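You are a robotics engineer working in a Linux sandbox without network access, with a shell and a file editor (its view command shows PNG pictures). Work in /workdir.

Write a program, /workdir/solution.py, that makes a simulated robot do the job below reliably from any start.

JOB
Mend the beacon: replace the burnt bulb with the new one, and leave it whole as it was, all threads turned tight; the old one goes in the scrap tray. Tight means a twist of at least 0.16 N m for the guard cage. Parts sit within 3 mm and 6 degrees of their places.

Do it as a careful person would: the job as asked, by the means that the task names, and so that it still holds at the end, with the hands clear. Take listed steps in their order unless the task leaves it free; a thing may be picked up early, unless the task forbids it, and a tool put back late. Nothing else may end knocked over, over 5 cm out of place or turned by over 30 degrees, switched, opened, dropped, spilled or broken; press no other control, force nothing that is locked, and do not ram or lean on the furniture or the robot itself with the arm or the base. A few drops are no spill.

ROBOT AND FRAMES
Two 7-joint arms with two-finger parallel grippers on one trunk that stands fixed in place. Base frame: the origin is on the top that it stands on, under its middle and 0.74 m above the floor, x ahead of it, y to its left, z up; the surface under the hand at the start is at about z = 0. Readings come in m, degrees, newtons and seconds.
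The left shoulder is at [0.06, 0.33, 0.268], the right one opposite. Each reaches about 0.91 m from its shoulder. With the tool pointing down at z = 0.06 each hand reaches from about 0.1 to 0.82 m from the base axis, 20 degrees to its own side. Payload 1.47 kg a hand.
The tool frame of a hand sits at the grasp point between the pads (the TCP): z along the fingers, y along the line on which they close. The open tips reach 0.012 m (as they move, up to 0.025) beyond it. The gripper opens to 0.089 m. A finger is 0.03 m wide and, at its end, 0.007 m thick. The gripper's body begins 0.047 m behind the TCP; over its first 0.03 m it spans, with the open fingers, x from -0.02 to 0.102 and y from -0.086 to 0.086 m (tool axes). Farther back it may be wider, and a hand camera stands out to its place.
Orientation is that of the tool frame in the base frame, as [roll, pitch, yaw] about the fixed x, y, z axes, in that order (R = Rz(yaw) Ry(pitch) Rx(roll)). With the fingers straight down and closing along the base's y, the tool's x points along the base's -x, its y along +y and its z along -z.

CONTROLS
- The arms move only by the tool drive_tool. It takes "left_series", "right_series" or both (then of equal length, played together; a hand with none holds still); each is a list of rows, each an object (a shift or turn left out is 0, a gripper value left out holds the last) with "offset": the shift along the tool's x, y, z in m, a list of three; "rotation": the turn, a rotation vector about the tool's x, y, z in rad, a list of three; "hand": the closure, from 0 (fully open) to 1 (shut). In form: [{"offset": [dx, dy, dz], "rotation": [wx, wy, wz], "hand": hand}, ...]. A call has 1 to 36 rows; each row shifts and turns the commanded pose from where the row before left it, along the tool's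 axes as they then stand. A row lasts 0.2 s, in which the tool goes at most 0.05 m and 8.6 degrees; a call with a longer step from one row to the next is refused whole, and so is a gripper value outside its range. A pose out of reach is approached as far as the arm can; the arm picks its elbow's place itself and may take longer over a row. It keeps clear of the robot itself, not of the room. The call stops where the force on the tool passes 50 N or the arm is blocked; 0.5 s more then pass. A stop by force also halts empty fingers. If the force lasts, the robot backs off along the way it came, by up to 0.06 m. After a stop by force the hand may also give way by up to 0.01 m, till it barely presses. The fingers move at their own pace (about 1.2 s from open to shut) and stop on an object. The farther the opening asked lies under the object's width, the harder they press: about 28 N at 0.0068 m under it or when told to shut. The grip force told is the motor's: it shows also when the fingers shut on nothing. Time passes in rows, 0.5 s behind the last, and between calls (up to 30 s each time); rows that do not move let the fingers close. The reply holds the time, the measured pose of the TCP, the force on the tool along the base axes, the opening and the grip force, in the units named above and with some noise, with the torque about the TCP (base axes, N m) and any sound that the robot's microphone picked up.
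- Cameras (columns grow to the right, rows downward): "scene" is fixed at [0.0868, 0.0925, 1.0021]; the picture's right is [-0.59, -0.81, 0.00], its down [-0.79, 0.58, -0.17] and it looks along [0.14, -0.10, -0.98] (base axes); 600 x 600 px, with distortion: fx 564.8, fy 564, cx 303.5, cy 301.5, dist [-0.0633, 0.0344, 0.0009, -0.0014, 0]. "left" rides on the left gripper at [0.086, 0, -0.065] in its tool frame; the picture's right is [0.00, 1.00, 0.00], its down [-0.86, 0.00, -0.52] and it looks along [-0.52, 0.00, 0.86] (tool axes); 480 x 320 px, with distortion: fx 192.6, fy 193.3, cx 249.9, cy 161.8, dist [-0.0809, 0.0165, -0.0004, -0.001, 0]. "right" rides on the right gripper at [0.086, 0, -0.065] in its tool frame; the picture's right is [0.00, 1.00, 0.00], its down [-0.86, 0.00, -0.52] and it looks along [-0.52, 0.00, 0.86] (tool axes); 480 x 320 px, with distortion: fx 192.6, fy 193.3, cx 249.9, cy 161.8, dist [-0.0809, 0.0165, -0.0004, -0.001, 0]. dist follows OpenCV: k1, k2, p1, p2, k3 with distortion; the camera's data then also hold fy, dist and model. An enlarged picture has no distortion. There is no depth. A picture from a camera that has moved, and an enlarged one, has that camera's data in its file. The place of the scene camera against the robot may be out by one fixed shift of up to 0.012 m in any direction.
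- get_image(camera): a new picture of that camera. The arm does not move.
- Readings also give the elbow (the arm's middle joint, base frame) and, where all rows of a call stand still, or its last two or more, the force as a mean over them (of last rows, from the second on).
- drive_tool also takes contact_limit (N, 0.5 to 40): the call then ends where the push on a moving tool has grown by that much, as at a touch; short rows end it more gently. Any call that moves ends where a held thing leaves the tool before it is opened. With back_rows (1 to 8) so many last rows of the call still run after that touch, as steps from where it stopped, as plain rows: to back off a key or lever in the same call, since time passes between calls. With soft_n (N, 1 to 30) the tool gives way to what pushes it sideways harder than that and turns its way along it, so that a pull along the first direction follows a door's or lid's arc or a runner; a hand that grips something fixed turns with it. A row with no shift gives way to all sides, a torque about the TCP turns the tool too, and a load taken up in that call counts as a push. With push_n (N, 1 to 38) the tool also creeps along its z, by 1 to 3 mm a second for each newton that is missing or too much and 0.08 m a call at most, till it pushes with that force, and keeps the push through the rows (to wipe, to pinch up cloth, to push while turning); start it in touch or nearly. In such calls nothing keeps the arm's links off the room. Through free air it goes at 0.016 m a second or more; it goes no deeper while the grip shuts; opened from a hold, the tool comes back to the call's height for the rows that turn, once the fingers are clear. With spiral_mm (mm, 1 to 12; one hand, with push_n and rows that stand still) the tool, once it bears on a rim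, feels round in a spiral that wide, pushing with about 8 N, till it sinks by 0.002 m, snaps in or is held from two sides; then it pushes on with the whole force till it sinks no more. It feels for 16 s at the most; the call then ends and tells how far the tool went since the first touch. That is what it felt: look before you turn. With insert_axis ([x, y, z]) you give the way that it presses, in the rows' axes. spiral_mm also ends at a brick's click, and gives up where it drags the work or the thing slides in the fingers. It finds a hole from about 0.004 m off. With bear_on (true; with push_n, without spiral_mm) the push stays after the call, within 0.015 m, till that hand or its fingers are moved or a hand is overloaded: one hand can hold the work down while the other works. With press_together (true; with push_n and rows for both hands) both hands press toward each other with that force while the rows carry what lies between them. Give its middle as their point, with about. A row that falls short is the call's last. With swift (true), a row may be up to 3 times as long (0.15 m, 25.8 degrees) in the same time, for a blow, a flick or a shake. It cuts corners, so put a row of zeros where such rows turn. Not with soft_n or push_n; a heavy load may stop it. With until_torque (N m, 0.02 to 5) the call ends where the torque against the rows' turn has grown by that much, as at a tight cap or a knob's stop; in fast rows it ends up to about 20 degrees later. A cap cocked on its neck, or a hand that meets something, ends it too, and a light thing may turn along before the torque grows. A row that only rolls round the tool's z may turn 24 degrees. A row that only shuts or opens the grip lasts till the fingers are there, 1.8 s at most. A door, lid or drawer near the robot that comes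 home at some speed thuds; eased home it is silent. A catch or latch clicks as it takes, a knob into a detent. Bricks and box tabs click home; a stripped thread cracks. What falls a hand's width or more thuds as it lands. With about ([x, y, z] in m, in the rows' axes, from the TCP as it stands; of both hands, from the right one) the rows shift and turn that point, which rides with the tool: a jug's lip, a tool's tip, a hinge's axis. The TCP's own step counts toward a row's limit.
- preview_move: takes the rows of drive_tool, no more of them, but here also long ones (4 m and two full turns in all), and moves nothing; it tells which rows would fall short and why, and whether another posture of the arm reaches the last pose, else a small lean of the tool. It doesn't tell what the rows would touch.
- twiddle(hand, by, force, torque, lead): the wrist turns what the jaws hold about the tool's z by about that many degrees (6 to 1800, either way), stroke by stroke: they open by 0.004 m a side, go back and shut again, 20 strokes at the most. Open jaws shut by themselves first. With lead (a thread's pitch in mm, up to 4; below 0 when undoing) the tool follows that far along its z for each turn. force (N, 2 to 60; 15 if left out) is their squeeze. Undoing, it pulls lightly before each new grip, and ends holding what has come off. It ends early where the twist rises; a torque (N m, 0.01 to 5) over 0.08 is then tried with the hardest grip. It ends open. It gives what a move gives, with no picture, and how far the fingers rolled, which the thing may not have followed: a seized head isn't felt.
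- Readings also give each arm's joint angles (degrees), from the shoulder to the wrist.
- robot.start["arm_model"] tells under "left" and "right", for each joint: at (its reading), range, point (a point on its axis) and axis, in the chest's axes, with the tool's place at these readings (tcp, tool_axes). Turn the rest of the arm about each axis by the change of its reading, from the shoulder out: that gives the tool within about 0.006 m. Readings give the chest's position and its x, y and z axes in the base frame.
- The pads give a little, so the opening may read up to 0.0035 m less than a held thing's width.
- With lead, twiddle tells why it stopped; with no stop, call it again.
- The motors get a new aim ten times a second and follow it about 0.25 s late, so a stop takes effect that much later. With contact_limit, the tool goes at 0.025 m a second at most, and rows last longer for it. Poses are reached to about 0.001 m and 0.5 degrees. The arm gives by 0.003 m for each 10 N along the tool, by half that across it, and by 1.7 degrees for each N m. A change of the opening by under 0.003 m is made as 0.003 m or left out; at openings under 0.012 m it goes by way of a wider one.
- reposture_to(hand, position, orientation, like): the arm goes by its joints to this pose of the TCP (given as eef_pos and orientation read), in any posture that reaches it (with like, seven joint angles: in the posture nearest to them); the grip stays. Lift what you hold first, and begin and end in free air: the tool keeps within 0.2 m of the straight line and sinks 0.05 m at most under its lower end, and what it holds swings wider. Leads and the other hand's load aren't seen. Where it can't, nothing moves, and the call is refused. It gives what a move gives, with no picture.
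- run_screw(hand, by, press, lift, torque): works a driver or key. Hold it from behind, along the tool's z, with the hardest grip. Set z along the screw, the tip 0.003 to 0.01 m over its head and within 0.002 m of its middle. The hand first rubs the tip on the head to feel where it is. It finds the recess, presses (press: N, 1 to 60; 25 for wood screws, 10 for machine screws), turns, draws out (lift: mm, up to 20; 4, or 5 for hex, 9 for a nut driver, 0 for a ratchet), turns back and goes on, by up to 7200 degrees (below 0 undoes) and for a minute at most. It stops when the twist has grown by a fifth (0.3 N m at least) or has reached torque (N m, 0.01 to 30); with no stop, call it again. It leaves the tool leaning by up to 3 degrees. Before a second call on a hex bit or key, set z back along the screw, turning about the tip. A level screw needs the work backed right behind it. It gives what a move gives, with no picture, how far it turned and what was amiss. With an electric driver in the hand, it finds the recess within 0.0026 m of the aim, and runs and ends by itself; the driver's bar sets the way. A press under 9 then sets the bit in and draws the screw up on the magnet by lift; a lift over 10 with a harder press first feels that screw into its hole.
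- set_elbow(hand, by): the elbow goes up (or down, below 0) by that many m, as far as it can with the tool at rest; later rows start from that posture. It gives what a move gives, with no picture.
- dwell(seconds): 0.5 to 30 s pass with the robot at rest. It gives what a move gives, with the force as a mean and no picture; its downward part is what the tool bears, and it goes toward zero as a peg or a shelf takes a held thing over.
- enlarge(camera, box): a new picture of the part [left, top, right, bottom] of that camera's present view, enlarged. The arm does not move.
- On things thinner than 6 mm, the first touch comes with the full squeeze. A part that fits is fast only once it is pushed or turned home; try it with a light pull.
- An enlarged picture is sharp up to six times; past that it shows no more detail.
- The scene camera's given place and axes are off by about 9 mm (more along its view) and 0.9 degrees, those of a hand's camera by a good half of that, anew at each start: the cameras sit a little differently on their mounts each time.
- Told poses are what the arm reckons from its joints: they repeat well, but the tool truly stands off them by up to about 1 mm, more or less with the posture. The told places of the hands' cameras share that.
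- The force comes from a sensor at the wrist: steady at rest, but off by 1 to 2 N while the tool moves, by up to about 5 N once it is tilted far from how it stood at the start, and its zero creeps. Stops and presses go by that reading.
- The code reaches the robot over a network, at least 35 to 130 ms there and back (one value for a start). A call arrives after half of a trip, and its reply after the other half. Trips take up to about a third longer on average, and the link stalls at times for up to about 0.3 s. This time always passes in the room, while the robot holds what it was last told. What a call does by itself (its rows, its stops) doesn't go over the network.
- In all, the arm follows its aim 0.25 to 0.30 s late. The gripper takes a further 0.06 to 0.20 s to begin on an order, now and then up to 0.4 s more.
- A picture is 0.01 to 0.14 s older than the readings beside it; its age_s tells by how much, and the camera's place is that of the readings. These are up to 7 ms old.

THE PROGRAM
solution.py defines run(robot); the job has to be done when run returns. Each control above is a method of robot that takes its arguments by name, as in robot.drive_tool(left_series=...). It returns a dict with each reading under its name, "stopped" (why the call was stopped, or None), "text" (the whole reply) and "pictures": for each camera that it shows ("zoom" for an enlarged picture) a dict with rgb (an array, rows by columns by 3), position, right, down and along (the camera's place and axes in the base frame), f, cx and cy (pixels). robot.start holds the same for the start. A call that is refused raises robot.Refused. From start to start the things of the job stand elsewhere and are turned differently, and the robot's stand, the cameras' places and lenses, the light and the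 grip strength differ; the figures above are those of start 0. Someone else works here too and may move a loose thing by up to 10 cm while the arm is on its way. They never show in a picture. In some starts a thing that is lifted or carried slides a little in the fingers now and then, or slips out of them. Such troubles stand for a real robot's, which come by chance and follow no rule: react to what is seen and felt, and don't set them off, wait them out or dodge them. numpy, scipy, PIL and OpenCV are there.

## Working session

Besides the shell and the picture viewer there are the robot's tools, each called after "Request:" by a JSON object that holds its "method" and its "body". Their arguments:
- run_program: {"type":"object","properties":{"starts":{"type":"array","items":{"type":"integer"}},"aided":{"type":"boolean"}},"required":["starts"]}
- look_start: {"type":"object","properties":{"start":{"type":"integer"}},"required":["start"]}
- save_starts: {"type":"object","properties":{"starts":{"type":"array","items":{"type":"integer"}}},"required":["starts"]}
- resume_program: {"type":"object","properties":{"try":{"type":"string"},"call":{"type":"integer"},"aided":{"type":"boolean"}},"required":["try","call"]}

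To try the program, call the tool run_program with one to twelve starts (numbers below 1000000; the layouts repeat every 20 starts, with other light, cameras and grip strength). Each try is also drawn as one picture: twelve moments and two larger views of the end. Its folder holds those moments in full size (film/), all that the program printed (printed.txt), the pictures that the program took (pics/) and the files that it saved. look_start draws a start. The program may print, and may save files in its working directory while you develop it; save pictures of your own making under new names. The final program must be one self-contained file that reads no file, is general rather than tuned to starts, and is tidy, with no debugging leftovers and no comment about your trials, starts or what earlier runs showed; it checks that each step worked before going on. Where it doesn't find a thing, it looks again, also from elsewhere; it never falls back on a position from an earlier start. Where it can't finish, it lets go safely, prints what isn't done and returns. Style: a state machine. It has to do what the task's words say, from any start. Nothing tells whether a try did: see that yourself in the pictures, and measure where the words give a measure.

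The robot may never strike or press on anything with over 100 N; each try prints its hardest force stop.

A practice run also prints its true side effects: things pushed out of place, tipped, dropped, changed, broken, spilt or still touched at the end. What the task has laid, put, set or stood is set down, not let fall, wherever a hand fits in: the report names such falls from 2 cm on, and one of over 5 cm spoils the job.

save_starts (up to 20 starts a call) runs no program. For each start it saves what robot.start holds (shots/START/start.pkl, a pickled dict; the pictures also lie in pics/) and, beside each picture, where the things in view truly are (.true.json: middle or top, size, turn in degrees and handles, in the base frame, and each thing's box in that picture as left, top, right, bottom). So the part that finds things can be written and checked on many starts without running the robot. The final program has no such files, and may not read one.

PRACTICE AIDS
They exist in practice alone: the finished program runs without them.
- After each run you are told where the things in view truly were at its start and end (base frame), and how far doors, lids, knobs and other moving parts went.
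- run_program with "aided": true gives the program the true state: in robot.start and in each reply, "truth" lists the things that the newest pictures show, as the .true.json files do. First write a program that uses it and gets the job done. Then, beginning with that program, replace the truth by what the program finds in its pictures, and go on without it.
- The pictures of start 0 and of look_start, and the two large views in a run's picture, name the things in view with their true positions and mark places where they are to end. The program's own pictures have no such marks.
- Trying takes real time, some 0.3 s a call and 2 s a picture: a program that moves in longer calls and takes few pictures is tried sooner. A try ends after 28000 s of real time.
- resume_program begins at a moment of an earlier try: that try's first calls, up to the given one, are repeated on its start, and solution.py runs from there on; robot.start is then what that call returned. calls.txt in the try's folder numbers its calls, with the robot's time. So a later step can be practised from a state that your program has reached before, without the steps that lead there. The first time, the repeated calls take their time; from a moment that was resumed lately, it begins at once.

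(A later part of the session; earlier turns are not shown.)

View /workdir/my/z.png

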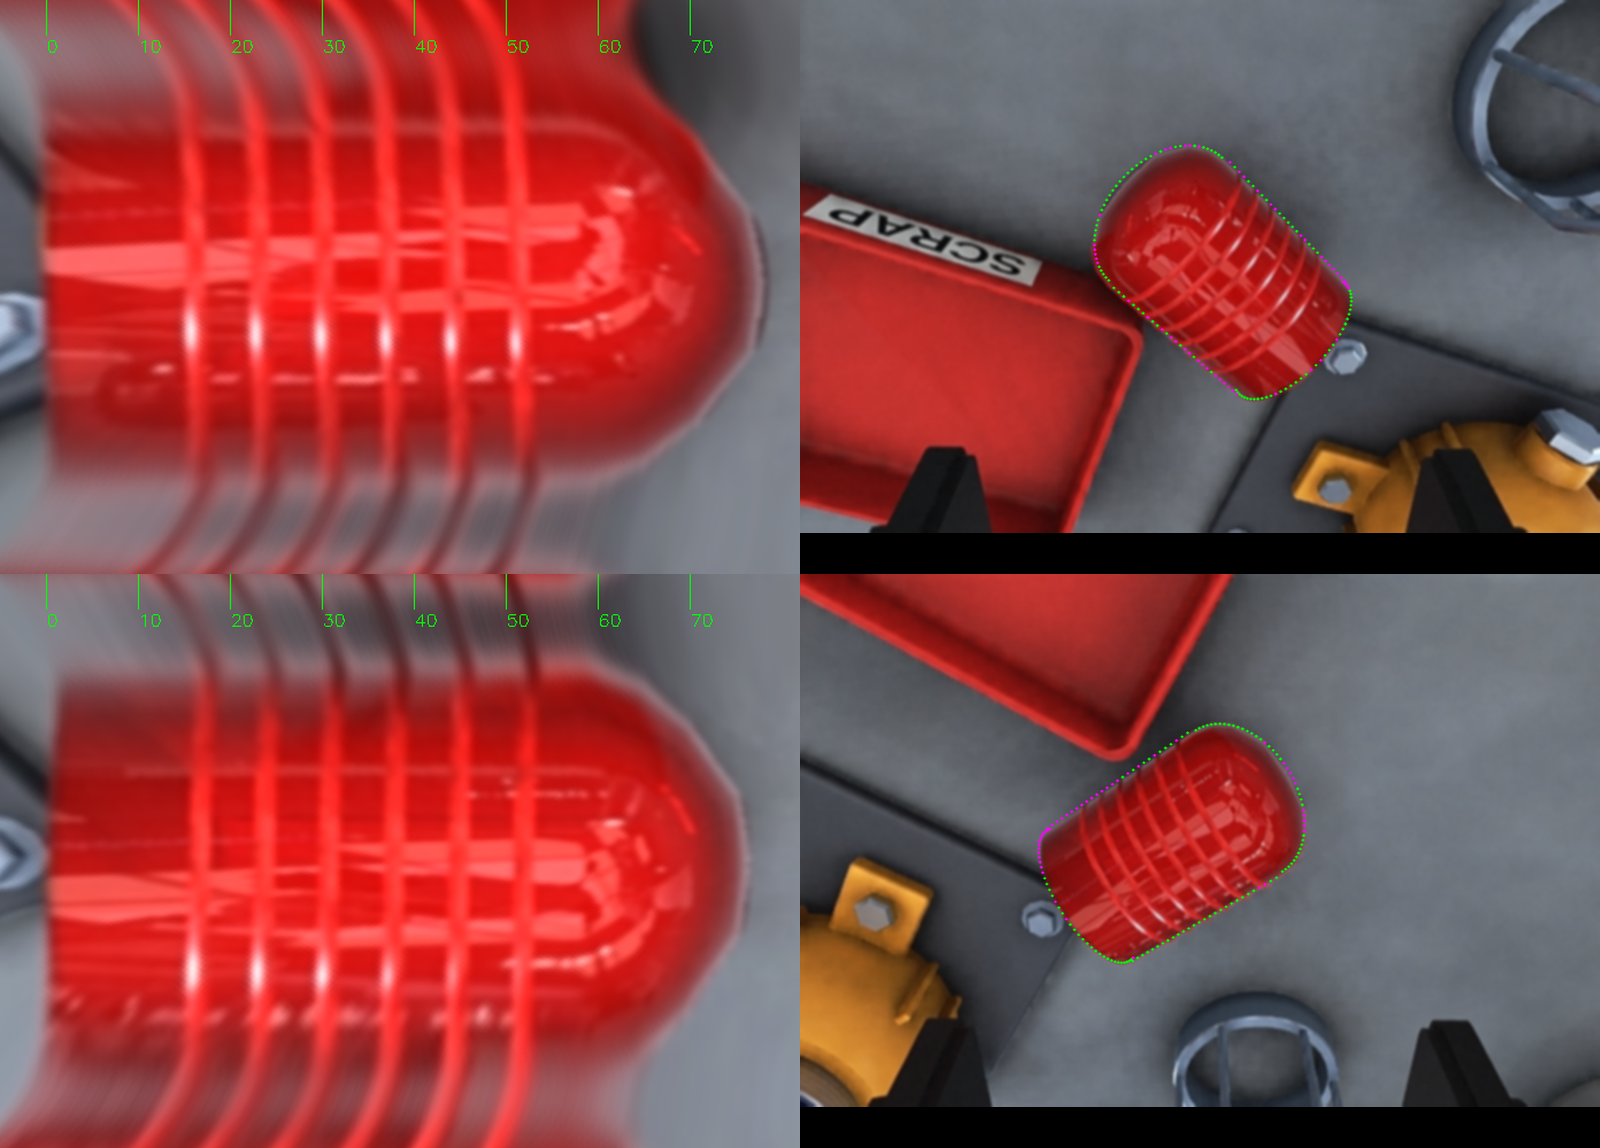

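```bash
cd /workdir; ls; ls src dev; wc -l src/*.py; cat dev/build.sh; cat src/a_geometry.py src/b_shapes.py
```

```text
dev
log.txt
my
pics
runs
shots
solution.py
src
start0
dev:
D.json
X.pkl
ba.py
brief.sh
build.sh
cal.pkl
drops.py
e1.py
e10.py
e11.py
e2.py
e3.py
e4.py
e5.py
e6.py
e7.py
e8.py
e9.py
ed.py
harness.py
mini.py
mk.sh
models.py
odd.py
rect.py
resume.sh
sheet.py
show.py
t0.py
t1.py
t10.py
t11.py
t12.py
t13.py
t2.py
t3.py
t4.py
t5.py
t6.py
t7.py
t8.py
t9.py
vlib.py
xlib.py

src:
a_geometry.py
b_shapes.py
c_vision.py
d_bench.py
e_arm.py
f_plan.py
g_job.py
  104 src/a_geometry.py
  191 src/b_shapes.py
  252 src/c_vision.py
  250 src/d_bench.py
  214 src/e_arm.py
  160 src/f_plan.py
  444 src/g_job.py
 1615 total
#!/bin/bash
# build.sh [extra dev files]: joins src/*.py into solution.py
cd /workdir; python3 - "$@" <<'PY'
import glob,sys
s='\n\n\n'.join(open(f).read().strip('\n') for f in sorted(glob.glob('src/*.py')))+'\n'
for f in sys.argv[1:]: s+=open('dev/'+f).read()
open('solution.py','w').write(s); compile(s,'solution.py','exec'); print(len(s.split('\n')),'lines')
PY
"""Mends the beacon: takes it apart, swaps the bulb, and builds it up again with the cage turned tight.

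Things are found by fitting models of their edges to the pictures of the hand's camera. A state machine moves one
part at a time and decides on each move from where the parts were last seen, so a part that has been shifted or has
slipped is simply found again and dealt with from where it is.
"""
import collections
import copy
import enum
import functools
import itertools

import cv2
import numpy as np
from scipy.spatial import cKDTree
from scipy.spatial.transform import Rotation

MM = 0.001
UP = np.array([0.0, 0.0, 1.0])


# ---------------------------------------------------------------- geometry

def unit(v):
    return v / np.maximum(np.linalg.norm(v, axis=-1, keepdims=True), 1e-12)


def frame(position=(0, 0, 0), rotation=None):
    """A 4 x 4 pose."""
    pose = np.eye(4)
    pose[:3, 3] = position
    if rotation is not None:
        pose[:3, :3] = rotation
    return pose


def inverse(pose):
    return frame(-pose[:3, :3].T @ pose[:3, 3], pose[:3, :3].T)


def apply(pose, points):
    return np.asarray(points) @ pose[:3, :3].T + pose[:3, 3]


def turned(axis, degrees):
    return frame(rotation=Rotation.from_euler(axis, degrees, degrees=True).as_matrix())


def twist(x):
    """The pose for a shift x[:3] and a rotation vector x[3:]."""
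    return frame(x[:3], Rotation.from_rotvec(x[3:6]).as_matrix())


def shifted(pose, shift):
    return frame(shift) @ pose


def at_height(pose, z):
    return shifted(pose, (z - pose[2, 3]) * UP)


def angle_between(a, b):
    return np.degrees(np.arccos(np.clip(unit(a) @ unit(b), -1, 1)))


def tilt(pose):
    return angle_between(pose[:3, 2], UP)


def plumb(pose):
    """The pose with its tilt taken out."""
    return frame(pose[:3, 3]) @ turned("z", bearing(pose[:3, 0]))


def bearing(v):
    return np.degrees(np.arctan2(v[1], v[0]))


def apart(a, b):
    """The distance between points as seen from above."""
    return np.linalg.norm(np.asarray(a)[..., :2] - np.asarray(b)[..., :2], axis=-1)


def wrap(angle, period=360):
    return (angle + period / 2) % period - period / 2


def grid(*ranges):
    return np.array(list(itertools.product(*ranges)), float)


def span(half, step):
    return np.arange(-round(half / step), round(half / step) + 1) * step


def between(low, high, step):
    return np.linspace(low, high, int(np.ceil(abs(high - low) / step)) + 1)


def circle(radius, z, step):
    a = between(0, 2 * np.pi, step / max(radius, step))[:-1]
    return np.c_[radius * np.cos(a), radius * np.sin(a), np.full(len(a), z)]


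# ---------------------------------------------------------------- shapes

class Shape:
    """What shows of a thing and what room it takes, given in mm in its own frame."""

    def __init__(self, spacing):
        self.spacing = spacing
        self.creases, self.walls, self.wires = np.zeros((0, 6)), np.zeros((0, 6)), np.zeros((0, 7))
        self.patches, self.cloud = np.zeros((0, 3)), np.zeros((0, 3))
        self.caps, self.solids = [], []

    def _samples(self, corners):
        corners, samples = np.array(corners, float), []
        for a, b in zip(corners, corners[1:]):
            n = max(1, round(np.linalg.norm(b - a) / self.spacing))
            samples += [np.r_[(a + (b - a) * (k + 0.5) / n) * MM, unit(b - a)] for k in range(n)]
        return np.array(samples)

    def path(self, corners):
        self.creases = np.vstack([self.creases, self._samples(corners)])

    def ring(self, radius, z, centre=(0, 0), sides=None):
        """A level circle, or a polygon with a side across x and this radius to its corners."""
        sides = sides or max(16, round(2 * np.pi * radius / self.spacing))
        angles = (np.arange(sides + 1) + 0.5) * 2 * np.pi / sides
        self.path([(centre[0] + radius * np.cos(a), centre[1] + radius * np.sin(a), z) for a in angles])

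    def rectangle(self, x, y, z):
        self.path([(x, y, z), (-x, y, z), (-x, -y, z), (x, -y, z), (x, y, z)])

    def wire(self, corners, radius):
        samples = self._samples(corners)
        self.wires = np.vstack([self.wires, np.c_[samples, np.full(len(samples), radius * MM)]])

    def wall(self, radius, low, high):
        """A cylinder whose outline shows."""
        self.walls = np.vstack([self.walls, self._samples([(radius, 0, low), (radius, 0, high)])])

    def cap(self, radius, low, high):
        """The upper half of a spheroid whose outline shows."""
        self.caps.append((np.array([radius, radius, high - low]) * MM, low * MM * UP))

    def solid(self, profile, bore=-1.0):
        """A turned body, as (radius, z) upward, which hides what is behind it."""
        self.solids.append((np.array(profile, float) * MM, bore * MM))

    def paint(self, *points):
        """Points that show the thing's colour."""
        self.patches = np.vstack([self.patches, np.vstack(points) * MM])

    def fill(self, *points):
        """Points on the bounds of the room that the thing takes."""
        self.cloud = np.vstack([self.cloud, np.vstack(points) * MM])

    def envelope(self, profile):
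        for (r0, z0), (r1, z1) in zip(profile, profile[1:]):
            for s in between(0, 1, 3 / np.hypot(r1 - r0, z1 - z0)):
                self.fill(circle(r0 + s * (r1 - r0), z0 + s * (z1 - z0), 3))

    def slab(self, x, y, z):
        self.fill(grid(between(-x, x, 2.5), between(-y, y, 2.5), [z]))

    def hides(self, points, eye, depth=0.1):
        """Which of the points the solids hide from the eye."""
        steps = np.r_[1 * MM, 2 * MM, np.arange(3 * MM, depth, 3 * MM)]
        rays = points[:, None] + steps[:, None] * unit(eye - points)[:, None]
        radius, z = np.hypot(rays[..., 0], rays[..., 1]), rays[..., 2]
        hidden = np.zeros(len(points), bool)
        for profile, bore in self.solids:
            outer = np.interp(z, profile[:, 1], profile[:, 0], left=0, right=0)
            hidden |= ((radius < outer - 0.3 * MM) & (radius > bore + 0.3 * MM)).any(axis=1)
        return hidden

    def edges(self, eye):
        """Points and directions of the edges and outlines, as they stand to the eye."""
        found = [self.creases]
        across = unit(np.cross(self.wires[:, 3:6], eye - self.wires[:, :3])) * self.wires[:, 6:]
        walls = self.walls[self.walls[:, 0] < np.hypot(*eye[:2])]
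        for side in (-1, 1):
            found.append(np.c_[self.wires[:, :3] + side * across, self.wires[:, 3:6]])
            a = np.arctan2(eye[1], eye[0]) + side * np.arccos(walls[:, 0] / np.hypot(*eye[:2]))
            found.append(np.c_[walls[:, 0] * np.cos(a), walls[:, 0] * np.sin(a), walls[:, 2:]])
        for radii, centre in self.caps:
            toward = (eye - centre) / radii
            share = min(1 / (toward @ toward), 0.9)
            u = unit(np.cross(toward, UP + 1e-6))
            v, a = np.cross(unit(toward), u), np.radians(np.arange(0, 360, 4))[:, None]
            rim = share * toward + np.sqrt(1 - share) * (np.cos(a) * u + np.sin(a) * v)
            found.append(np.c_[centre + rim * radii, unit((np.cos(a) * v - np.sin(a) * u) * radii)][rim[:, 2] > 0])
        return np.hsplit(np.vstack(found), 2)


def beacon_shape():
    shape = Shape(3.0)
    shape.rectangle(94.8, 65, 5.5)
    for side in (-1, 1):
        shape.ring(8, 9, (side * 82, 52))
        shape.ring(8, 9, (side * 82, -52))
        shape.path([(side * x, y, 15) for x, y in ((54, -13.6), (73.8, -13.6), (73.8, 13.6), (54, 13.6))])
        shape.ring(6.1, 21.7, (side * 62, 0), sides=6)
        shape.fill(circle(7, 13, 3) + (side * 82, 52, 0), circle(7, 13, 3) + (side * 82, -52, 0))
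    shape.ring(29, 69.5)
    shape.ring(26, 69.5)
    shape.solid([(54, 0), (54, 38), (49, 48), (43, 57.5)])
    shape.solid([(29, 57), (29, 69.2)], bore=26)
    shape.paint(circle(48, 51, 12))
    shape.slab(95, 65, 6)
    shape.slab(74, 14, 22)
    shape.slab(14, 72, 40)
    shape.envelope([(56, 0), (55, 40), (43, 58), (29, 58), (29, 70), (0, 70)])
    return shape


def cage_shape():
    shape = Shape(2.0)
    for radius, z in ((34, 0), (34, 15.3), (29.3, 0), (29.3, 15.3), (16.3, 77), (14.8, 96)):
        shape.ring(radius, z)
    shape.wall(34, 0, 15.3)
    shape.wall(16.3, 77, 94)
    for angle in range(0, 360, 60):
        shape.wire(apply(turned("z", angle), [(31.7, 0, 17), (31.7, 0, 62), (25.9, 0, 74), (17, 0, 77.4)]), 1.6)
    shape.solid([(34, 0.3), (34, 15)], bore=29.3)
    shape.solid([(16.3, 77.3), (16.3, 94), (14.8, 95.7)])
    shape.paint(circle(16.5, 85, 6), circle(9, 96, 6))
    shape.envelope([(34, 0), (34, 62), (27, 76), (16, 80), (16, 96), (0, 96)])
    return shape


def dome_shape():
    shape = Shape(2.0)
    shape.ring(25.3, 0)
    shape.wall(25.8, 0, 57)
    shape.cap(25.1, 58, 75.3)
    shape.solid([(25.2, 0.3), (25.2, 55), (23, 62), (17.5, 68), (9, 72)])
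    shape.paint(circle(25.4, 25, 12), circle(25.4, 45, 12), circle(18, 69, 12))
    shape.envelope([(26, 0), (26, 60), (18, 70), (0, 75)])
    return shape


def collar_shape():
    shape = Shape(2.0)
    for radius, z in ((20.5, 0.4), (14.4, 0), (19.7, 26), (13.4, 26)):
        shape.ring(radius, z)
    shape.wall(20.4, 1, 25)
    shape.solid([(20.2, 0.6), (20.2, 25.4)], bore=13.6)
    shape.paint(circle(17, 0, 8), circle(20.5, 16, 8), circle(17, 26, 8))
    shape.envelope([(20.5, 0), (20.5, 26), (0, 26)])
    return shape


def bulb_shape():
    shape = Shape(1.5)
    for radius, z in ((17.4, 0.2), (18.4, 4.8), (4.9, 58.6)):
        shape.ring(radius, z)
    shape.ring(12.7, 14.4, sides=6)
    shape.ring(12.5, 57.3, sides=6)
    for angle in range(0, 360, 60):
        shape.path(apply(turned("z", angle + 30), [(12.5, 0, 14.4), (12.5, 0, 56)]))
        for z in (21.7, 31.7, 41.7, 51.7):
            chip = [(11.3, 3.1 * a, z + 3.3 * b) for a, b in ((-1, -1), (1, -1), (1, 1), (-1, 1), (-1, -1))]
            shape.path(apply(turned("z", angle), chip))
    shape.solid([(17.2, 0.5), (18.3, 4.5)])
    shape.solid([(11, 3), (11, 57.3)])
    shape.paint(circle(11.6, 27, 5), circle(11.6, 37, 5), circle(11.6, 47, 5), circle(8, 58, 8))
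    shape.envelope([(19, 0), (19, 5), (12.5, 5), (12.5, 58), (0, 58)])
    return shape


def tray_shape():
    shape = Shape(4.0)
    shape.rectangle(74.5, 59.5, 29)
    shape.paint(grid([-50, -25, 0, 25, 50], [-35, 0, 35], [4]))
    shape.slab(72, 57, 4)
    for side in (-1, 1):
        shape.fill(grid([side * 72, side * 75], between(-60, 60, 2.5), [30]),
                   grid(between(-75, 75, 2.5), [side * 57, side * 60], [30]))
    return shape


def leaflet_shape():
    """An easel that faces its own -y."""
    shape = Shape(8.0)
    foot, head = np.array([0, -94, 1]), np.array([0, 53, 265])
    width = np.array([211, 0, 0])
    shape.path([head - width, foot - width, foot + width, head + width])
    shape.paint([foot + a * width + b * (head - foot) for a, b in grid(span(0.9, 0.15), [0.08, 0.3, 0.5])])
    shape.fill([foot + a * width + b * (head - foot) for a, b in grid(span(1, 0.0125), between(0, 1, 0.02))])
    shape.fill(grid(between(-210, 210, 2.5), between(53, 97, 2.5), [265]))
    return shape
```

```bash
cd /workdir; cat src/c_vision.py src/d_bench.py
```

```text
# ---------------------------------------------------------------- vision

PLAIN, SURE, LIKELY = 0.63, 0.5, 0.3                    # likenesses: beyond doubt, good enough, worth a closer look
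COARSE = np.array([5, 4, 3, 2, 1.5, 1, 1, 0.7]) * MM    # how far edges are looked for, round by round of a fit
FINE = np.array([2, 1.5, 1, 1, 0.7, 0.6]) * MM
HELD = 0.01                                             # the spread of what a fit may not change

COLOURS = {                                             # red, green and blue are shares of the table's grey
    "orange": lambda r, g, b: (r - b > 0.45 * r) & (g - b > 0.2 * r),
    "red": lambda r, g, b: (r - g > 0.3 * r + 0.05) & (g - b < 0.2 * r),
    "blue": lambda r, g, b: b - r > 0.35 * b + 0.03,
    "light": lambda r, g, b: (r > 1.1) & (g > 0.95) & (r > 0.9 * b),
    "paper": lambda r, g, b: (r > 1.3) & (g > 1.2) & (b > 1.05),
    "dark": lambda r, g, b: (g < 0.72) & (b < 0.65) & (r - g < 0.5),
    "steel": lambda r, g, b: (r < 1.15 * b) & (r > 0.55 * b) & (g > 0.3),
}


def finger_reach(opening):
    """How far the tips stand beyond the TCP; their links swing as they close."""
    return np.sqrt(0.055 ** 2 - (opening / 2 - 0.009) ** 2) - 0.030


def finger_boxes(opening):
    """Corners (low, high) of boxes round the fingers and the palm, in the tool frame."""
    half, tip = opening / 2, finger_reach(opening)
    boxes = [((-0.025, -0.086, -0.08), (0.022, 0.086, -0.046))]
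    for depth, outer, top, bottom in ((0.0155, half + 0.008, tip - 0.012, tip),
                                      (0.016, half + 0.017, tip - 0.036, tip - 0.012),
                                      (0.02, half + 0.03, tip - 0.05, tip - 0.036),
                                      (0.02, half + 0.045, -0.046, tip - 0.05)):
        boxes.append(((-depth, half, top), (depth, outer, bottom)))
        boxes.append(((-depth, -outer, top), (depth, -half, bottom)))
    return np.array(boxes)


def camera_pose(picture):
    return frame(picture["position"], np.column_stack([picture[axis] for axis in ("right", "down", "along")]))


class View:
    """An undistorted picture from a hand's camera; mount is the correction to that camera's told place."""

    def __init__(self, picture, mount, tool, opening, grey=None):
        self.told, self.mount, self.tool = camera_pose(picture), mount, tool
        self.focal, self.centre = picture["f"], np.array([picture["cx"], picture["cy"]])
        self.size, self.slack = np.array(picture["rgb"].shape[1::-1]), 1.0     # an edge is true to `slack` pixels
        self.hand_depth = self._hand_depth(opening)
        self.rgb = cv2.GaussianBlur(picture["rgb"].astype(np.float32), (0, 0), 0.9)
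        self._find_edges(self.rgb, 180 / (cv2.GaussianBlur(self.rgb, (0, 0), 10) + 50))
        self.grey = np.median(self.rgb[np.isinf(self.hand_depth)], axis=0) if grey is None else grey
        self.colours = {name: test(*np.moveaxis(self.rgb / self.grey, 2, 0)) for name, test in COLOURS.items()}

    @property
    def pose(self):
        return self.told @ self.mount

    def _rays(self, pixels):
        return np.concatenate([(pixels - self.centre) / self.focal, np.ones_like(pixels[..., :1])], -1)

    def _hand_depth(self, opening):
        """For each pixel, the depth at which the hand blocks the view."""
        camera = inverse(self.tool) @ self.pose
        pixels = np.dstack(np.meshgrid(*(np.arange(0.5, n, 2) for n in self.size)))
        rays = self._rays(pixels) @ camera[:3, :3].T
        depth = np.full(rays.shape[:2], np.inf, np.float32)
        for box in finger_boxes(opening):
            cuts = (box - camera[:3, 3])[:, None, None] / np.where(rays == 0, 1e-9, rays)
            enter, leave = cuts.min(axis=0).max(axis=-1), cuts.max(axis=0).min(axis=-1)
            depth = np.where((0 < enter) & (enter < leave), np.minimum(depth, enter), depth)
        return cv2.erode(cv2.resize(depth, tuple(self.size.tolist()), interpolation=cv2.INTER_NEAREST), np.ones((3, 3)))

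    def _find_edges(self, image, gain=1):
        """Keeps the gradients and, for each of eight directions, the distance to the nearest edge with that normal."""
        self.gradients = [gain * cv2.Sobel(image, cv2.CV_32F, *order, scale=1 / 8) for order in ((1, 0), (0, 1))]
        self.faintest = max(2.0, 3.2 * np.percentile(np.linalg.norm(np.dstack(self.gradients), axis=2), 25))
        channel = np.hypot(*self.gradients).argmax(axis=2)[..., None]
        dx, dy = (np.take_along_axis(g, channel, 2)[..., 0] for g in self.gradients)
        edges = cv2.Canny((dx * 32).astype(np.int16), (dy * 32).astype(np.int16),
                          24 * self.faintest, 40 * self.faintest, L2gradient=True) > 0
        normal = np.degrees(np.arctan2(dy, dx))
        self.edge_distances = np.array([
            cv2.distanceTransform((~edges | (np.abs(wrap(normal - 22.5 * k, 180)) > 22)).astype(np.uint8),
                                  cv2.DIST_L2, 3) for k in range(8)])

    def silhouettes(self, colour):
        """This view reduced to the filled outlines of what has the colour."""
        mask = cv2.morphologyEx(self.colours[colour].astype(np.uint8), cv2.MORPH_CLOSE, np.ones((5, 5)))
        contours = cv2.findContours(mask, cv2.RETR_EXTERNAL, cv2.CHAIN_APPROX_SIMPLE)[0]
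        view = copy.copy(self)
        view.hand_depth = cv2.erode(self.hand_depth, np.ones((25, 25)))
        filled = cv2.drawContours(np.zeros_like(self.rgb), contours, -1, (100, 100, 100), cv2.FILLED)
        view._find_edges(cv2.GaussianBlur(cv2.drawContours(filled, contours, -1, (25, 25, 25)), (0, 0), 0.9))
        view.slack = 2.0
        return view

    def pixels(self, points):
        """Pixels of points given in the camera's frame."""
        return self.centre + self.focal * points[..., :2] / np.maximum(points[..., 2:], 1e-3)

    def project(self, points):
        return self.pixels(apply(inverse(self.pose), points))

    def pixel_size(self, point):
        return np.linalg.norm(point - self.pose[:3, 3]) / self.focal

    def locate(self, points):
        """Rows and columns of the points, and which are in the picture and not behind the hand."""
        points = apply(inverse(self.pose), points)
        pixels = self.pixels(points)
        u, v = np.moveaxis(np.clip(pixels + 0.5, 0, self.size - 1).astype(int), -1, 0)
        inside = (u > 2) & (v > 2) & (u < self.size[0] - 3) & (v < self.size[1] - 3)
        return v, u, inside & (points[..., 2] < self.hand_depth[v, u])

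    def unhidden(self, points, shape, pose, others):
        """Which own-frame points of a shape neither it nor one of the other (shape, pose) pairs hides."""
        eye = self.pose[:3, 3]
        shown = ~shape.hides(points, apply(inverse(pose), eye))
        for other, place in others:
            shown &= ~other.hides(apply(inverse(place) @ pose, points), apply(inverse(place), eye), 0.18)
        return shown

    def outline(self, shape, pose, others=(), thinning=1):
        """The shape's unhidden edges at this pose: own-frame points, their pixels and their normals."""
        points, directions = (a[::thinning] for a in shape.edges(apply(inverse(pose), self.pose[:3, 3])))
        shown = self.unhidden(points, shape, pose, others)
        points, directions = points[shown], directions[shown]
        pixels = self.project(apply(pose, points))
        along = self.project(apply(pose, points + 1e-4 * directions)) - pixels
        return points, pixels, unit(along[:, ::-1] * [1, -1])

    def match(self, shape, pose, others, reach):
        """For each edge point in sight: the point, its pixel and normal, and the nearest edge's offset and weight."""
        points, pixels, normals = self.outline(shape, pose, others)
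        seen = self.locate(apply(pose, points))[2]
        points, pixels, normals = points[seen], pixels[seen], normals[seen]
        if not seen.any():
            return points, pixels, normals, np.zeros(0), np.zeros(0)
        steps = span(reach + 1, 0.5)
        line = (pixels[:, None] + steps[:, None] * normals[:, None]).astype(np.float32)
        dx, dy = (cv2.remap(g, line[..., 0], line[..., 1], cv2.INTER_LINEAR) for g in self.gradients)
        nx, ny = normals[:, 0, None, None], normals[:, 1, None, None]
        across, along = np.linalg.norm(dx * nx + dy * ny, axis=2), np.linalg.norm(dx * ny - dy * nx, axis=2)
        before, here, after = across[:, :-2], across[:, 1:-1], across[:, 2:]
        peak = (here >= before) & (here > after) & (here > self.faintest) & (here > 2 * along[:, 1:-1])
        weight = peak * here / (here + 3 * self.faintest)
        best = np.arange(len(pixels)), (weight * np.exp(-(steps[1:-1] / reach) ** 2)).argmax(axis=1)
        curvature = np.minimum(before[best] - 2 * here[best] + after[best], -1e-6)
        offset = steps[1:-1][best[1]] + np.clip(0.25 * (before[best] - after[best]) / curvature, -0.5, 0.5)
        return points, pixels, normals, offset, weight[best]

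    def coloured(self, thing, pose, shifts, others):
        """For each shift, how well the thing's place has its colour, from 0 to 1."""
        if thing.colour is None:
            return np.ones(len(shifts))
        patches = thing.shape.patches[self.unhidden(thing.shape.patches, thing.shape, pose, others)]
        v, u, seen = self.locate(apply(pose, patches) + shifts[:, None])
        share = (self.colours[thing.colour][v, u] & seen).sum(axis=1) / np.maximum(seen.sum(axis=1), 3)
        return np.minimum(1, share / 0.55)

    def likeness(self, thing, pose, others=()):
        """How well the picture shows the thing at this pose, from 0 to 1."""
        reach = max(self.slack, 0.5 * MM / self.pixel_size(pose[:3, 3]))
        *_, offset, weight = self.match(thing.shape, pose, others, reach)
        edges = np.sum((weight > 0) & (np.abs(offset) < reach)) / max(len(offset), 40)
        return edges * self.coloured(thing, pose, np.zeros((1, 3)), others)[0]

    def rough_likeness(self, thing, pose, shifts, tolerance, others):
        """A quick likeness for each of many shifts of one pose."""
        scores = self.coloured(thing, pose, shifts, others)
        likely = scores > 0.4
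        if not likely.any():
            return 0 * scores
        thinning = 1 + (len(thing.shape.creases) + 2 * len(thing.shape.wires)) // 170
        points, _, normals = self.outline(thing.shape, pose, others, thinning)
        bins = np.round(np.degrees(np.arctan2(normals[:, 1], normals[:, 0])) / 22.5).astype(int) % 8
        v, u, seen = self.locate(apply(pose, points) + shifts[likely, None])
        reach = max(2.0, tolerance / self.pixel_size(pose[:3, 3]))
        hits = np.maximum(0, 1 - (self.edge_distances[bins, v, u] / reach) ** 2) * seen
        scores[likely] *= hits.sum(axis=1) / np.maximum(seen.sum(axis=1), max(0.5 * len(points), 20))
        return scores * likely


def scan(views, thing, poses, shifts, tolerance, others=()):
    """Tries every pose with every shift; gives (score, pose) of each pose's best shift."""
    results = []
    for pose in poses:
        scores = np.mean([view.rough_likeness(thing, pose, shifts, tolerance, others) for view in views], axis=0)
        results.append((scores.max(), shifted(pose, shifts[scores.argmax()])))
    return results


def best(results, count=1):
    return sorted(results, key=lambda result: -result[0])[:count]


def prefer(expected, unexpected):
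    """The best (likeness, pose); an unexpected one has to be clearly better."""
    return max([(likeness + 0.07, likeness, pose) for likeness, pose in expected]
               + [(likeness, likeness, pose) for likeness, pose in unexpected], key=lambda result: result[0])[1:]


def adjust(sights, spread, reaches):
    """Fits parameters x, expected within `spread` of zero, so that the edges of shapes meet those in pictures.

    Each sight is (view, shape, others, place); place(x) gives the shape's pose and the camera's mount.
    """
    x = np.zeros(len(spread))
    for reach in reaches:
        terms = []
        for view, shape, others, place in sights:
            pose, view.mount = place(x)
            size = view.pixel_size(pose[:3, 3])
            window = max(1.5 * view.slack, reach / size)
            points, pixels, normals, offset, weight = view.match(shape, pose, others, window)
            slopes = []
            for nudge in np.eye(len(x)) * 1e-5:
                moved, mount = place(x + nudge)
                slopes.append(((view.pixels(apply(inverse(view.told @ mount) @ moved, points)) - pixels)
                               * normals).sum(axis=1) / 1e-5)
            noise = 0.8 + 0.5 * MM / size
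            terms.append(np.c_[np.transpose(slopes), offset, weight / noise ** 2, np.full(len(offset), window)])
        terms = np.vstack(terms)
        slopes, (offset, weight, window) = terms[:, :-3], terms[:, -3:].T
        step = np.zeros(len(x))
        for _ in range(4):
            robust = weight / (1 + (2.5 * (offset - slopes @ step) / window) ** 2)
            step = np.linalg.solve(slopes.T @ (robust[:, None] * slopes) + np.diag(1 / np.square(spread)),
                                   slopes.T @ (robust * offset) - x / np.square(spread))
        x += step
    return x


def refine(views, thing, pose, spread, others=(), about=None, reaches=FINE):
    """Fits a pose that may shift (mm) and turn (degrees) by `spread` along the axes of the frame `about`.

    Gives (likeness, pose).
    """
    about = frame(pose[:3, 3]) if about is None else about
    spread = np.r_[np.multiply(spread[:3], MM), np.radians(spread[3:])]

    def fitted(start, reaches):
        local = inverse(about) @ start
        sights = [(view, thing.shape, others, lambda x, mount=view.mount: (about @ twist(x) @ local, mount))
                  for view in views]
        fit = about @ twist(adjust(sights, spread, reaches)) @ local
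        return np.mean([view.likeness(thing, fit, others) for view in views]), fit

    results = [fitted(pose, reaches)]
    if len(thing.shape.wires) and LIKELY < results[0][0] < PLAIN:       # a wire may have been met by its far side
        results += [fitted(results[0][1] @ turned("z", spin), FINE[2:]) for spin in (-6, 6)]
    return best(results)[0]
# ---------------------------------------------------------------- the things on the bench

PITCH, THREAD = 0.002, 0.006    # of the cage's thread: its rise per turn and in all
CELL = 0.004                    # of the height map
MAP_CORNER, MAP_SIZE = np.array([-0.3, -1.0]), np.array([350, 500])


class Thing:
    def __init__(self, name, shape, colour):
        self.name, self.shape, self.colour = name, shape, colour
        self.pose = None

    def points(self, pose=None):
        return apply(self.pose if pose is None else pose, self.shape.cloud)


class Part(Thing):
    """A loose part, with its origin in the middle of its foot and z along its axis.

    width: between the jaws; floor: how near its foot the fingers may come; seat: its foot's height in the beacon;
    lying: its tilt when it lies on its side; sides: 6, or 0 for a round part.
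    """

    def __init__(self, name, shape, colour, width, floor, seat, lying, sides):
        super().__init__(name, shape, colour)
        self.width, self.floor, self.seat, self.lying, self.sides = width, floor, seat, lying, sides
        self.height = shape.cloud[:, 2].max()
        self.shaded = Thing(name, shape, None)      # in the hand's shadow its colour tells nothing

    def middle(self, pose=None):
        return apply(self.pose if pose is None else pose, self.height / 2 * UP)

    def attitudes(self, tilts, spin_step=15):
        """The part's poses at these tilts in all headings, resting on z = 0 with its middle over the origin."""
        poses = []
        for angle in tilts:
            for heading in range(0, 360, 15) if angle else [0]:
                for spin in range(0, 60, 30 if angle else spin_step) if self.sides else [0]:
                    pose = turned("z", heading) @ turned("y", angle) @ turned("z", spin)
                    poses.append(shifted(pose, -np.r_[self.middle(pose)[:2], self.points(pose)[:, 2].min()]))
        return poses


class HeightMap:
    """How high things stand over the table, widened by a margin."""

    def __init__(self, points, margin):
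        heights = np.zeros(MAP_SIZE, np.float32)
        np.maximum.at(heights, self._cells(points), points[:, 2])
        size = 2 * round(margin / CELL) + 1
        self.heights = cv2.dilate(heights, cv2.getStructuringElement(cv2.MORPH_ELLIPSE, (size, size)))

    @staticmethod
    def _cells(points):
        return tuple(np.clip((points[:, :2] - MAP_CORNER) / CELL, 0, MAP_SIZE - 1).astype(int).T)

    def clearance(self, points):
        return np.min(points[:, 2] - self.heights[self._cells(points)])


class Bench:
    """What is known of the things. The pose of a part is None while it is held."""

    def __init__(self):
        self.beacon = Thing("beacon", beacon_shape(), "orange")
        self.tray = Thing("scrap tray", tray_shape(), "red")
        self.leaflet = Thing("leaflet", leaflet_shape(), "paper")
        self.cage = Part("guard cage", cage_shape(), "steel", 0.032, 0.081, 0.058, 96, 6)
        self.dome = Part("dome", dome_shape(), "red", 0.051, 0.030, 0.058, 90, 0)
        self.collar = Part("holding collar", collar_shape(), "blue", 0.041, 0.012, 0.0625, 90, 0)
        self.burnt = Part("burnt bulb", bulb_shape(), "dark", 0.0217, 0.022, 0.058, 97, 6)
        self.bulb = Part("new bulb", bulb_shape(), "light", 0.0217, 0.022, 0.058, 97, 6)
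        self.parts = [self.burnt, self.bulb, self.collar, self.dome, self.cage]

    def things(self, but=None):
        return [t for t in (self.beacon, self.tray, self.leaflet, *self.parts) if t.pose is not None and t is not but]

    def others(self, thing, point):
        """(shape, pose) of what may hide a thing that is at this point."""
        return [(t.shape, t.pose) for t in self.things(but=thing)
                if t.shape.solids and apart(t.pose[:3, 3], point) < 0.16]

    def heights(self, margin, but=None):
        return HeightMap(np.vstack([np.zeros((1, 3))] + [t.points() for t in self.things(but)]), margin)

    def socket(self, z=0.0):
        return shifted(self.beacon.pose, z * UP)

    def place_beacon(self, pose):
        """Corrects the beacon's pose, and with it those of the parts on it."""
        for part in self.stack():
            part.pose = pose @ inverse(self.beacon.pose) @ part.pose
        self.beacon.pose = pose

    def on_beacon(self, part):
        return part.pose is not None and apart(part.middle(), self.socket()[:3, 3]) < 0.045 and part.middle()[2] > 0.06

    def stack(self):
        """The parts on the beacon, innermost first."""
        return [part for part in self.parts if self.on_beacon(part)]

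    def top(self):
        return max(thing.points()[:, 2].max() for thing in [self.beacon] + self.stack())

    def on_thread(self):
        """Whether the cage rests on its thread or is screwed on."""
        cage = self.cage
        return (self.on_beacon(cage) and apart(cage.pose[:3, 3], self.socket()[:3, 3]) < 0.004
                and cage.pose[2, 3] < cage.seat + THREAD + 0.003)

    def seated(self, part):
        return (part.pose is not None and tilt(part.pose) < 4
                and np.linalg.norm(part.pose[:3, 3] - self.socket(part.seat)[:3, 3]) < 0.0028)

    def in_tray(self, part):
        if part.pose is None:
            return False
        points = apply(inverse(self.tray.pose), part.points())
        return (np.abs(points[:, :2]) < (0.076, 0.061)).all() and points[:, 2].min() < 0.012

    def note(self, part, pose):
        """Records where a part was seen, without the slight errors of height and tilt that pictures leave."""
        if tilt(pose) < 5:
            pose = plumb(pose if pose[2, 3] > 0.003 else at_height(pose, 0))
        part.pose = pose
        if part is self.cage and self.on_thread():
            part.pose = frame(self.socket(pose[2, 3])[:3, 3], plumb(pose)[:3, :3])

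    def find_flat(self, view, thing, yaws):
        """The likeness and pose of a thing that stays flat on the table."""
        nearest = self.beacon.pose[0, 3] + 0.08 if thing is self.leaflet else 0.05
        places = grid(between(nearest, 0.85, 0.007), span(0.65, 0.007), [0])
        v, u, _ = view.locate(places)
        patch = cv2.morphologyEx(view.colours[thing.colour].astype(np.uint8), cv2.MORPH_OPEN, np.ones((3, 3)))
        places = places[cv2.dilate(patch, np.ones((25, 25)))[v, u] > 0]
        if not len(places):
            return 0.0, None
        if thing is not self.beacon:
            view = view.silhouettes(thing.colour)
        centre = places.mean(axis=0)
        rough = scan([view], thing, [shifted(turned("z", yaw), centre) for yaw in yaws], places - centre, 0.012)
        return best([refine([view], thing, pose, (10, 10, HELD, HELD, HELD, 4), reaches=2 * COARSE)
                     for _, pose in best(rough, 4)])[0]

    def candidates(self, view, part, centre, radius, tilts):
        """Places round the centre, on the table or on the beacon, where the view seems to show the part."""
        rough, poses = [], part.attitudes(tilts)
        shifts = grid(span(0.03, 0.003), span(0.03, 0.003), [0])
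        tall = HeightMap(np.vstack([t.points() for t in (self.beacon, self.leaflet) if t.pose is not None]), 0)
        for tile in centre * (1, 1, 0) + grid(span(radius, 0.06), span(radius, 0.06), [0]):
            if view.locate(tile)[2]:
                found = scan([view], part, [shifted(p, tile) for p in poses], shifts, 0.004, self.others(part, tile))
                rough += best([f for f in found if tall.clearance(part.middle(f[1])[None]) > -0.01])
        socket = self.socket(part.seat)[:3, 3]
        if apart(socket, centre) < radius:
            shifts = grid(span(0.015, 0.003), span(0.015, 0.003), between(0, 0.06, 0.004))
            for poses in (part.attitudes([0]), part.attitudes([20, part.lying])):
                rough += best(scan([view], part, [shifted(p, socket) for p in poses], shifts, 0.004,
                                   self.others(part, socket)))
        return best([self.settle([view], part, pose) for score, pose in best(rough, 6) if score > LIKELY], 3)

    def settle(self, views, part, pose, reaches=COARSE):
        """Refines a part's pose; one view tells little of its height and tilt."""
        high, lean = (0.7, 1.5) if len(views) == 1 else (5, 8)
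        others = self.others(part, pose[:3, 3])
        return refine(views, part, pose, (5, 5, high, lean, lean, 10), others, frame(part.middle(pose)), reaches)

    def pinpoint(self, views, part, pose):
        """The likeness and pose, at any tilt, of a part that is near this pose in views from different sides."""
        def judged(start):
            fit = self.settle(views, part, start)[1]
            return np.mean([refine([view], part, fit, (1, 1, 1, 0.3, 0.3, 1), others)[0] for view in views]), fit

        middle, others = part.middle(pose), self.others(part, pose[:3, 3])
        results = [judged(pose)]
        for tilts, rise in (([0], 0.045), ((12, 25, 42, 60, 78, part.lying), 0.018)):
            if best(results)[0][0] < PLAIN:
                poses = [shifted(p, middle - part.middle(p)) for p in part.attitudes(tilts)]
                shifts = grid(span(0.018, 0.003), span(0.018, 0.003), span(rise, 0.003))
                results += [judged(found) for _, found in best(scan(views, part, poses, shifts, 0.004, others), 5)]
        return best(results)[0]

    def confirm(self, view, part):
        """The likeness and pose of a part that should be about where it was seen."""
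        others = self.others(part, part.pose[:3, 3])
        spins = [turned("z", spin) for spin in ([0, 12, 24, 36, 48] if part.sides else [0])]
        shifts, expected = grid(span(0.024, 0.002), span(0.024, 0.002), [0]), []
        if self.on_beacon(part):
            shifts = grid(span(0.004, 0.002), span(0.004, 0.002), span(0.014, 0.002))
            homes = [self.socket(part.seat) @ spin for spin in spins]
            home = best(scan([view], part, homes, np.zeros((1, 3)), 0.002, others))[0][1]
            expected = [refine([view], part, home, (0.5, 0.5, 0.3, 0.3, 0.3, 5), others)]
        rough = scan([view], part, [part.pose @ spin for spin in spins], shifts, 0.003, others)
        starts = [part.pose] + [pose for _, pose in best(rough, 3)]
        return prefer(expected, [self.settle([view], part, pose, COARSE[2:]) for pose in starts])

    def between_jaws(self, view, part):
        """The likeness and pose of a part that the open hand stands round."""
        return refine([view], part.shaded, part.pose, (3, 3, 0.7, 1.5, 1.5, 5), self.others(part, part.pose[:3, 3]),
                      frame(part.middle()), COARSE[2:])

    def in_hand(self, view, part, hold):
        """The likeness and the pose in the tool frame of a held part, which may have slid and swung."""
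        pinch, pose = view.tool @ frame((0, 0, 0.012)), view.tool @ hold
        others, shaded = self.others(part, pinch[:3, 3]), part.shaded
        spins = [turned("z", spin) for spin in ([0, 15, 30, 45] if part.sides else [0])]
        slides = between(-0.012, 0.036, 0.001)

        def fits(swings, across, count):
            poses = [pinch @ turned("y", swing) @ inverse(pinch) @ pose @ spin for swing in swings for spin in spins]
            shifts = grid(across, [0], slides) @ view.tool[:3, :3].T
            return [found for _, found in best(scan([view], shaded, poses, shifts, 0.002, others), count)]

        def swung(start):
            return refine([view], shaded, start, (2, 0.3, 3, 0.7, 3, 3), others, pinch, COARSE[2:])

        straight = [refine([view], shaded, start, (0.4, 0.3, 2, 0.2, 0.2, 3), others, pinch)
                    for start in [pose] + fits([0], [0], 2)]
        askew = [swung(best(straight)[0][1])]
        if best(straight + askew)[0][0] < PLAIN:
            askew += [swung(start) for start in fits(span(36, 6), span(0.014, 0.002), 4)]
        likeness, pose = prefer(straight, askew)
        return likeness, inverse(view.tool) @ pose

    def sight_beacon(self, view, load):
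        """Corrects the beacon's place by a view past the load, a (shape, pose) pair."""
        others = [load] + [(part.shape, part.pose) for part in self.stack()]
        likeness, pose = refine([view], self.beacon, self.beacon.pose, (1, 1, HELD, HELD, HELD, HELD), others)
        if likeness > SURE:
            self.place_beacon(plumb(at_height(pose, 0)))

    def calibrate(self, views):
        """Fits the camera's mount and the beacon's pose to views from all sides; gives the likeness and both."""
        beacon, stack = self.beacon, [(part.shape, part.pose) for part in self.stack()]
        shifts = grid(span(0.024, 0.002), span(0.024, 0.002), [0])
        seen = [scan([view], beacon, [beacon.pose], shifts, 0.005, stack)[0][1][:3, 3] for view in views]
        start = frame(np.mean(seen, axis=0), beacon.pose[:3, :3])

        def placed(z):
            return lambda x: (start @ twist([x[6], x[7], z, 0, 0, x[8]]), twist(x[:6]))

        spread = [0.004, 0.004, 0.008, 0.01, 0.01, 0.01, 0.004, 0.004, 0.02]
        sights = [(view, beacon.shape, stack, placed(0)) for view in views]
        if self.seated(self.cage):
            sights += [(view, self.cage.shape, stack[:-1], placed(self.cage.seat)) for view in views]
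        x = adjust(sights, spread, np.r_[0.01, 0.008, 0.006, COARSE, FINE[-2:]])
        pose, mount = placed(0)(x)
        return min(view.likeness(beacon, pose, stack) for view in views), mount, pose
```

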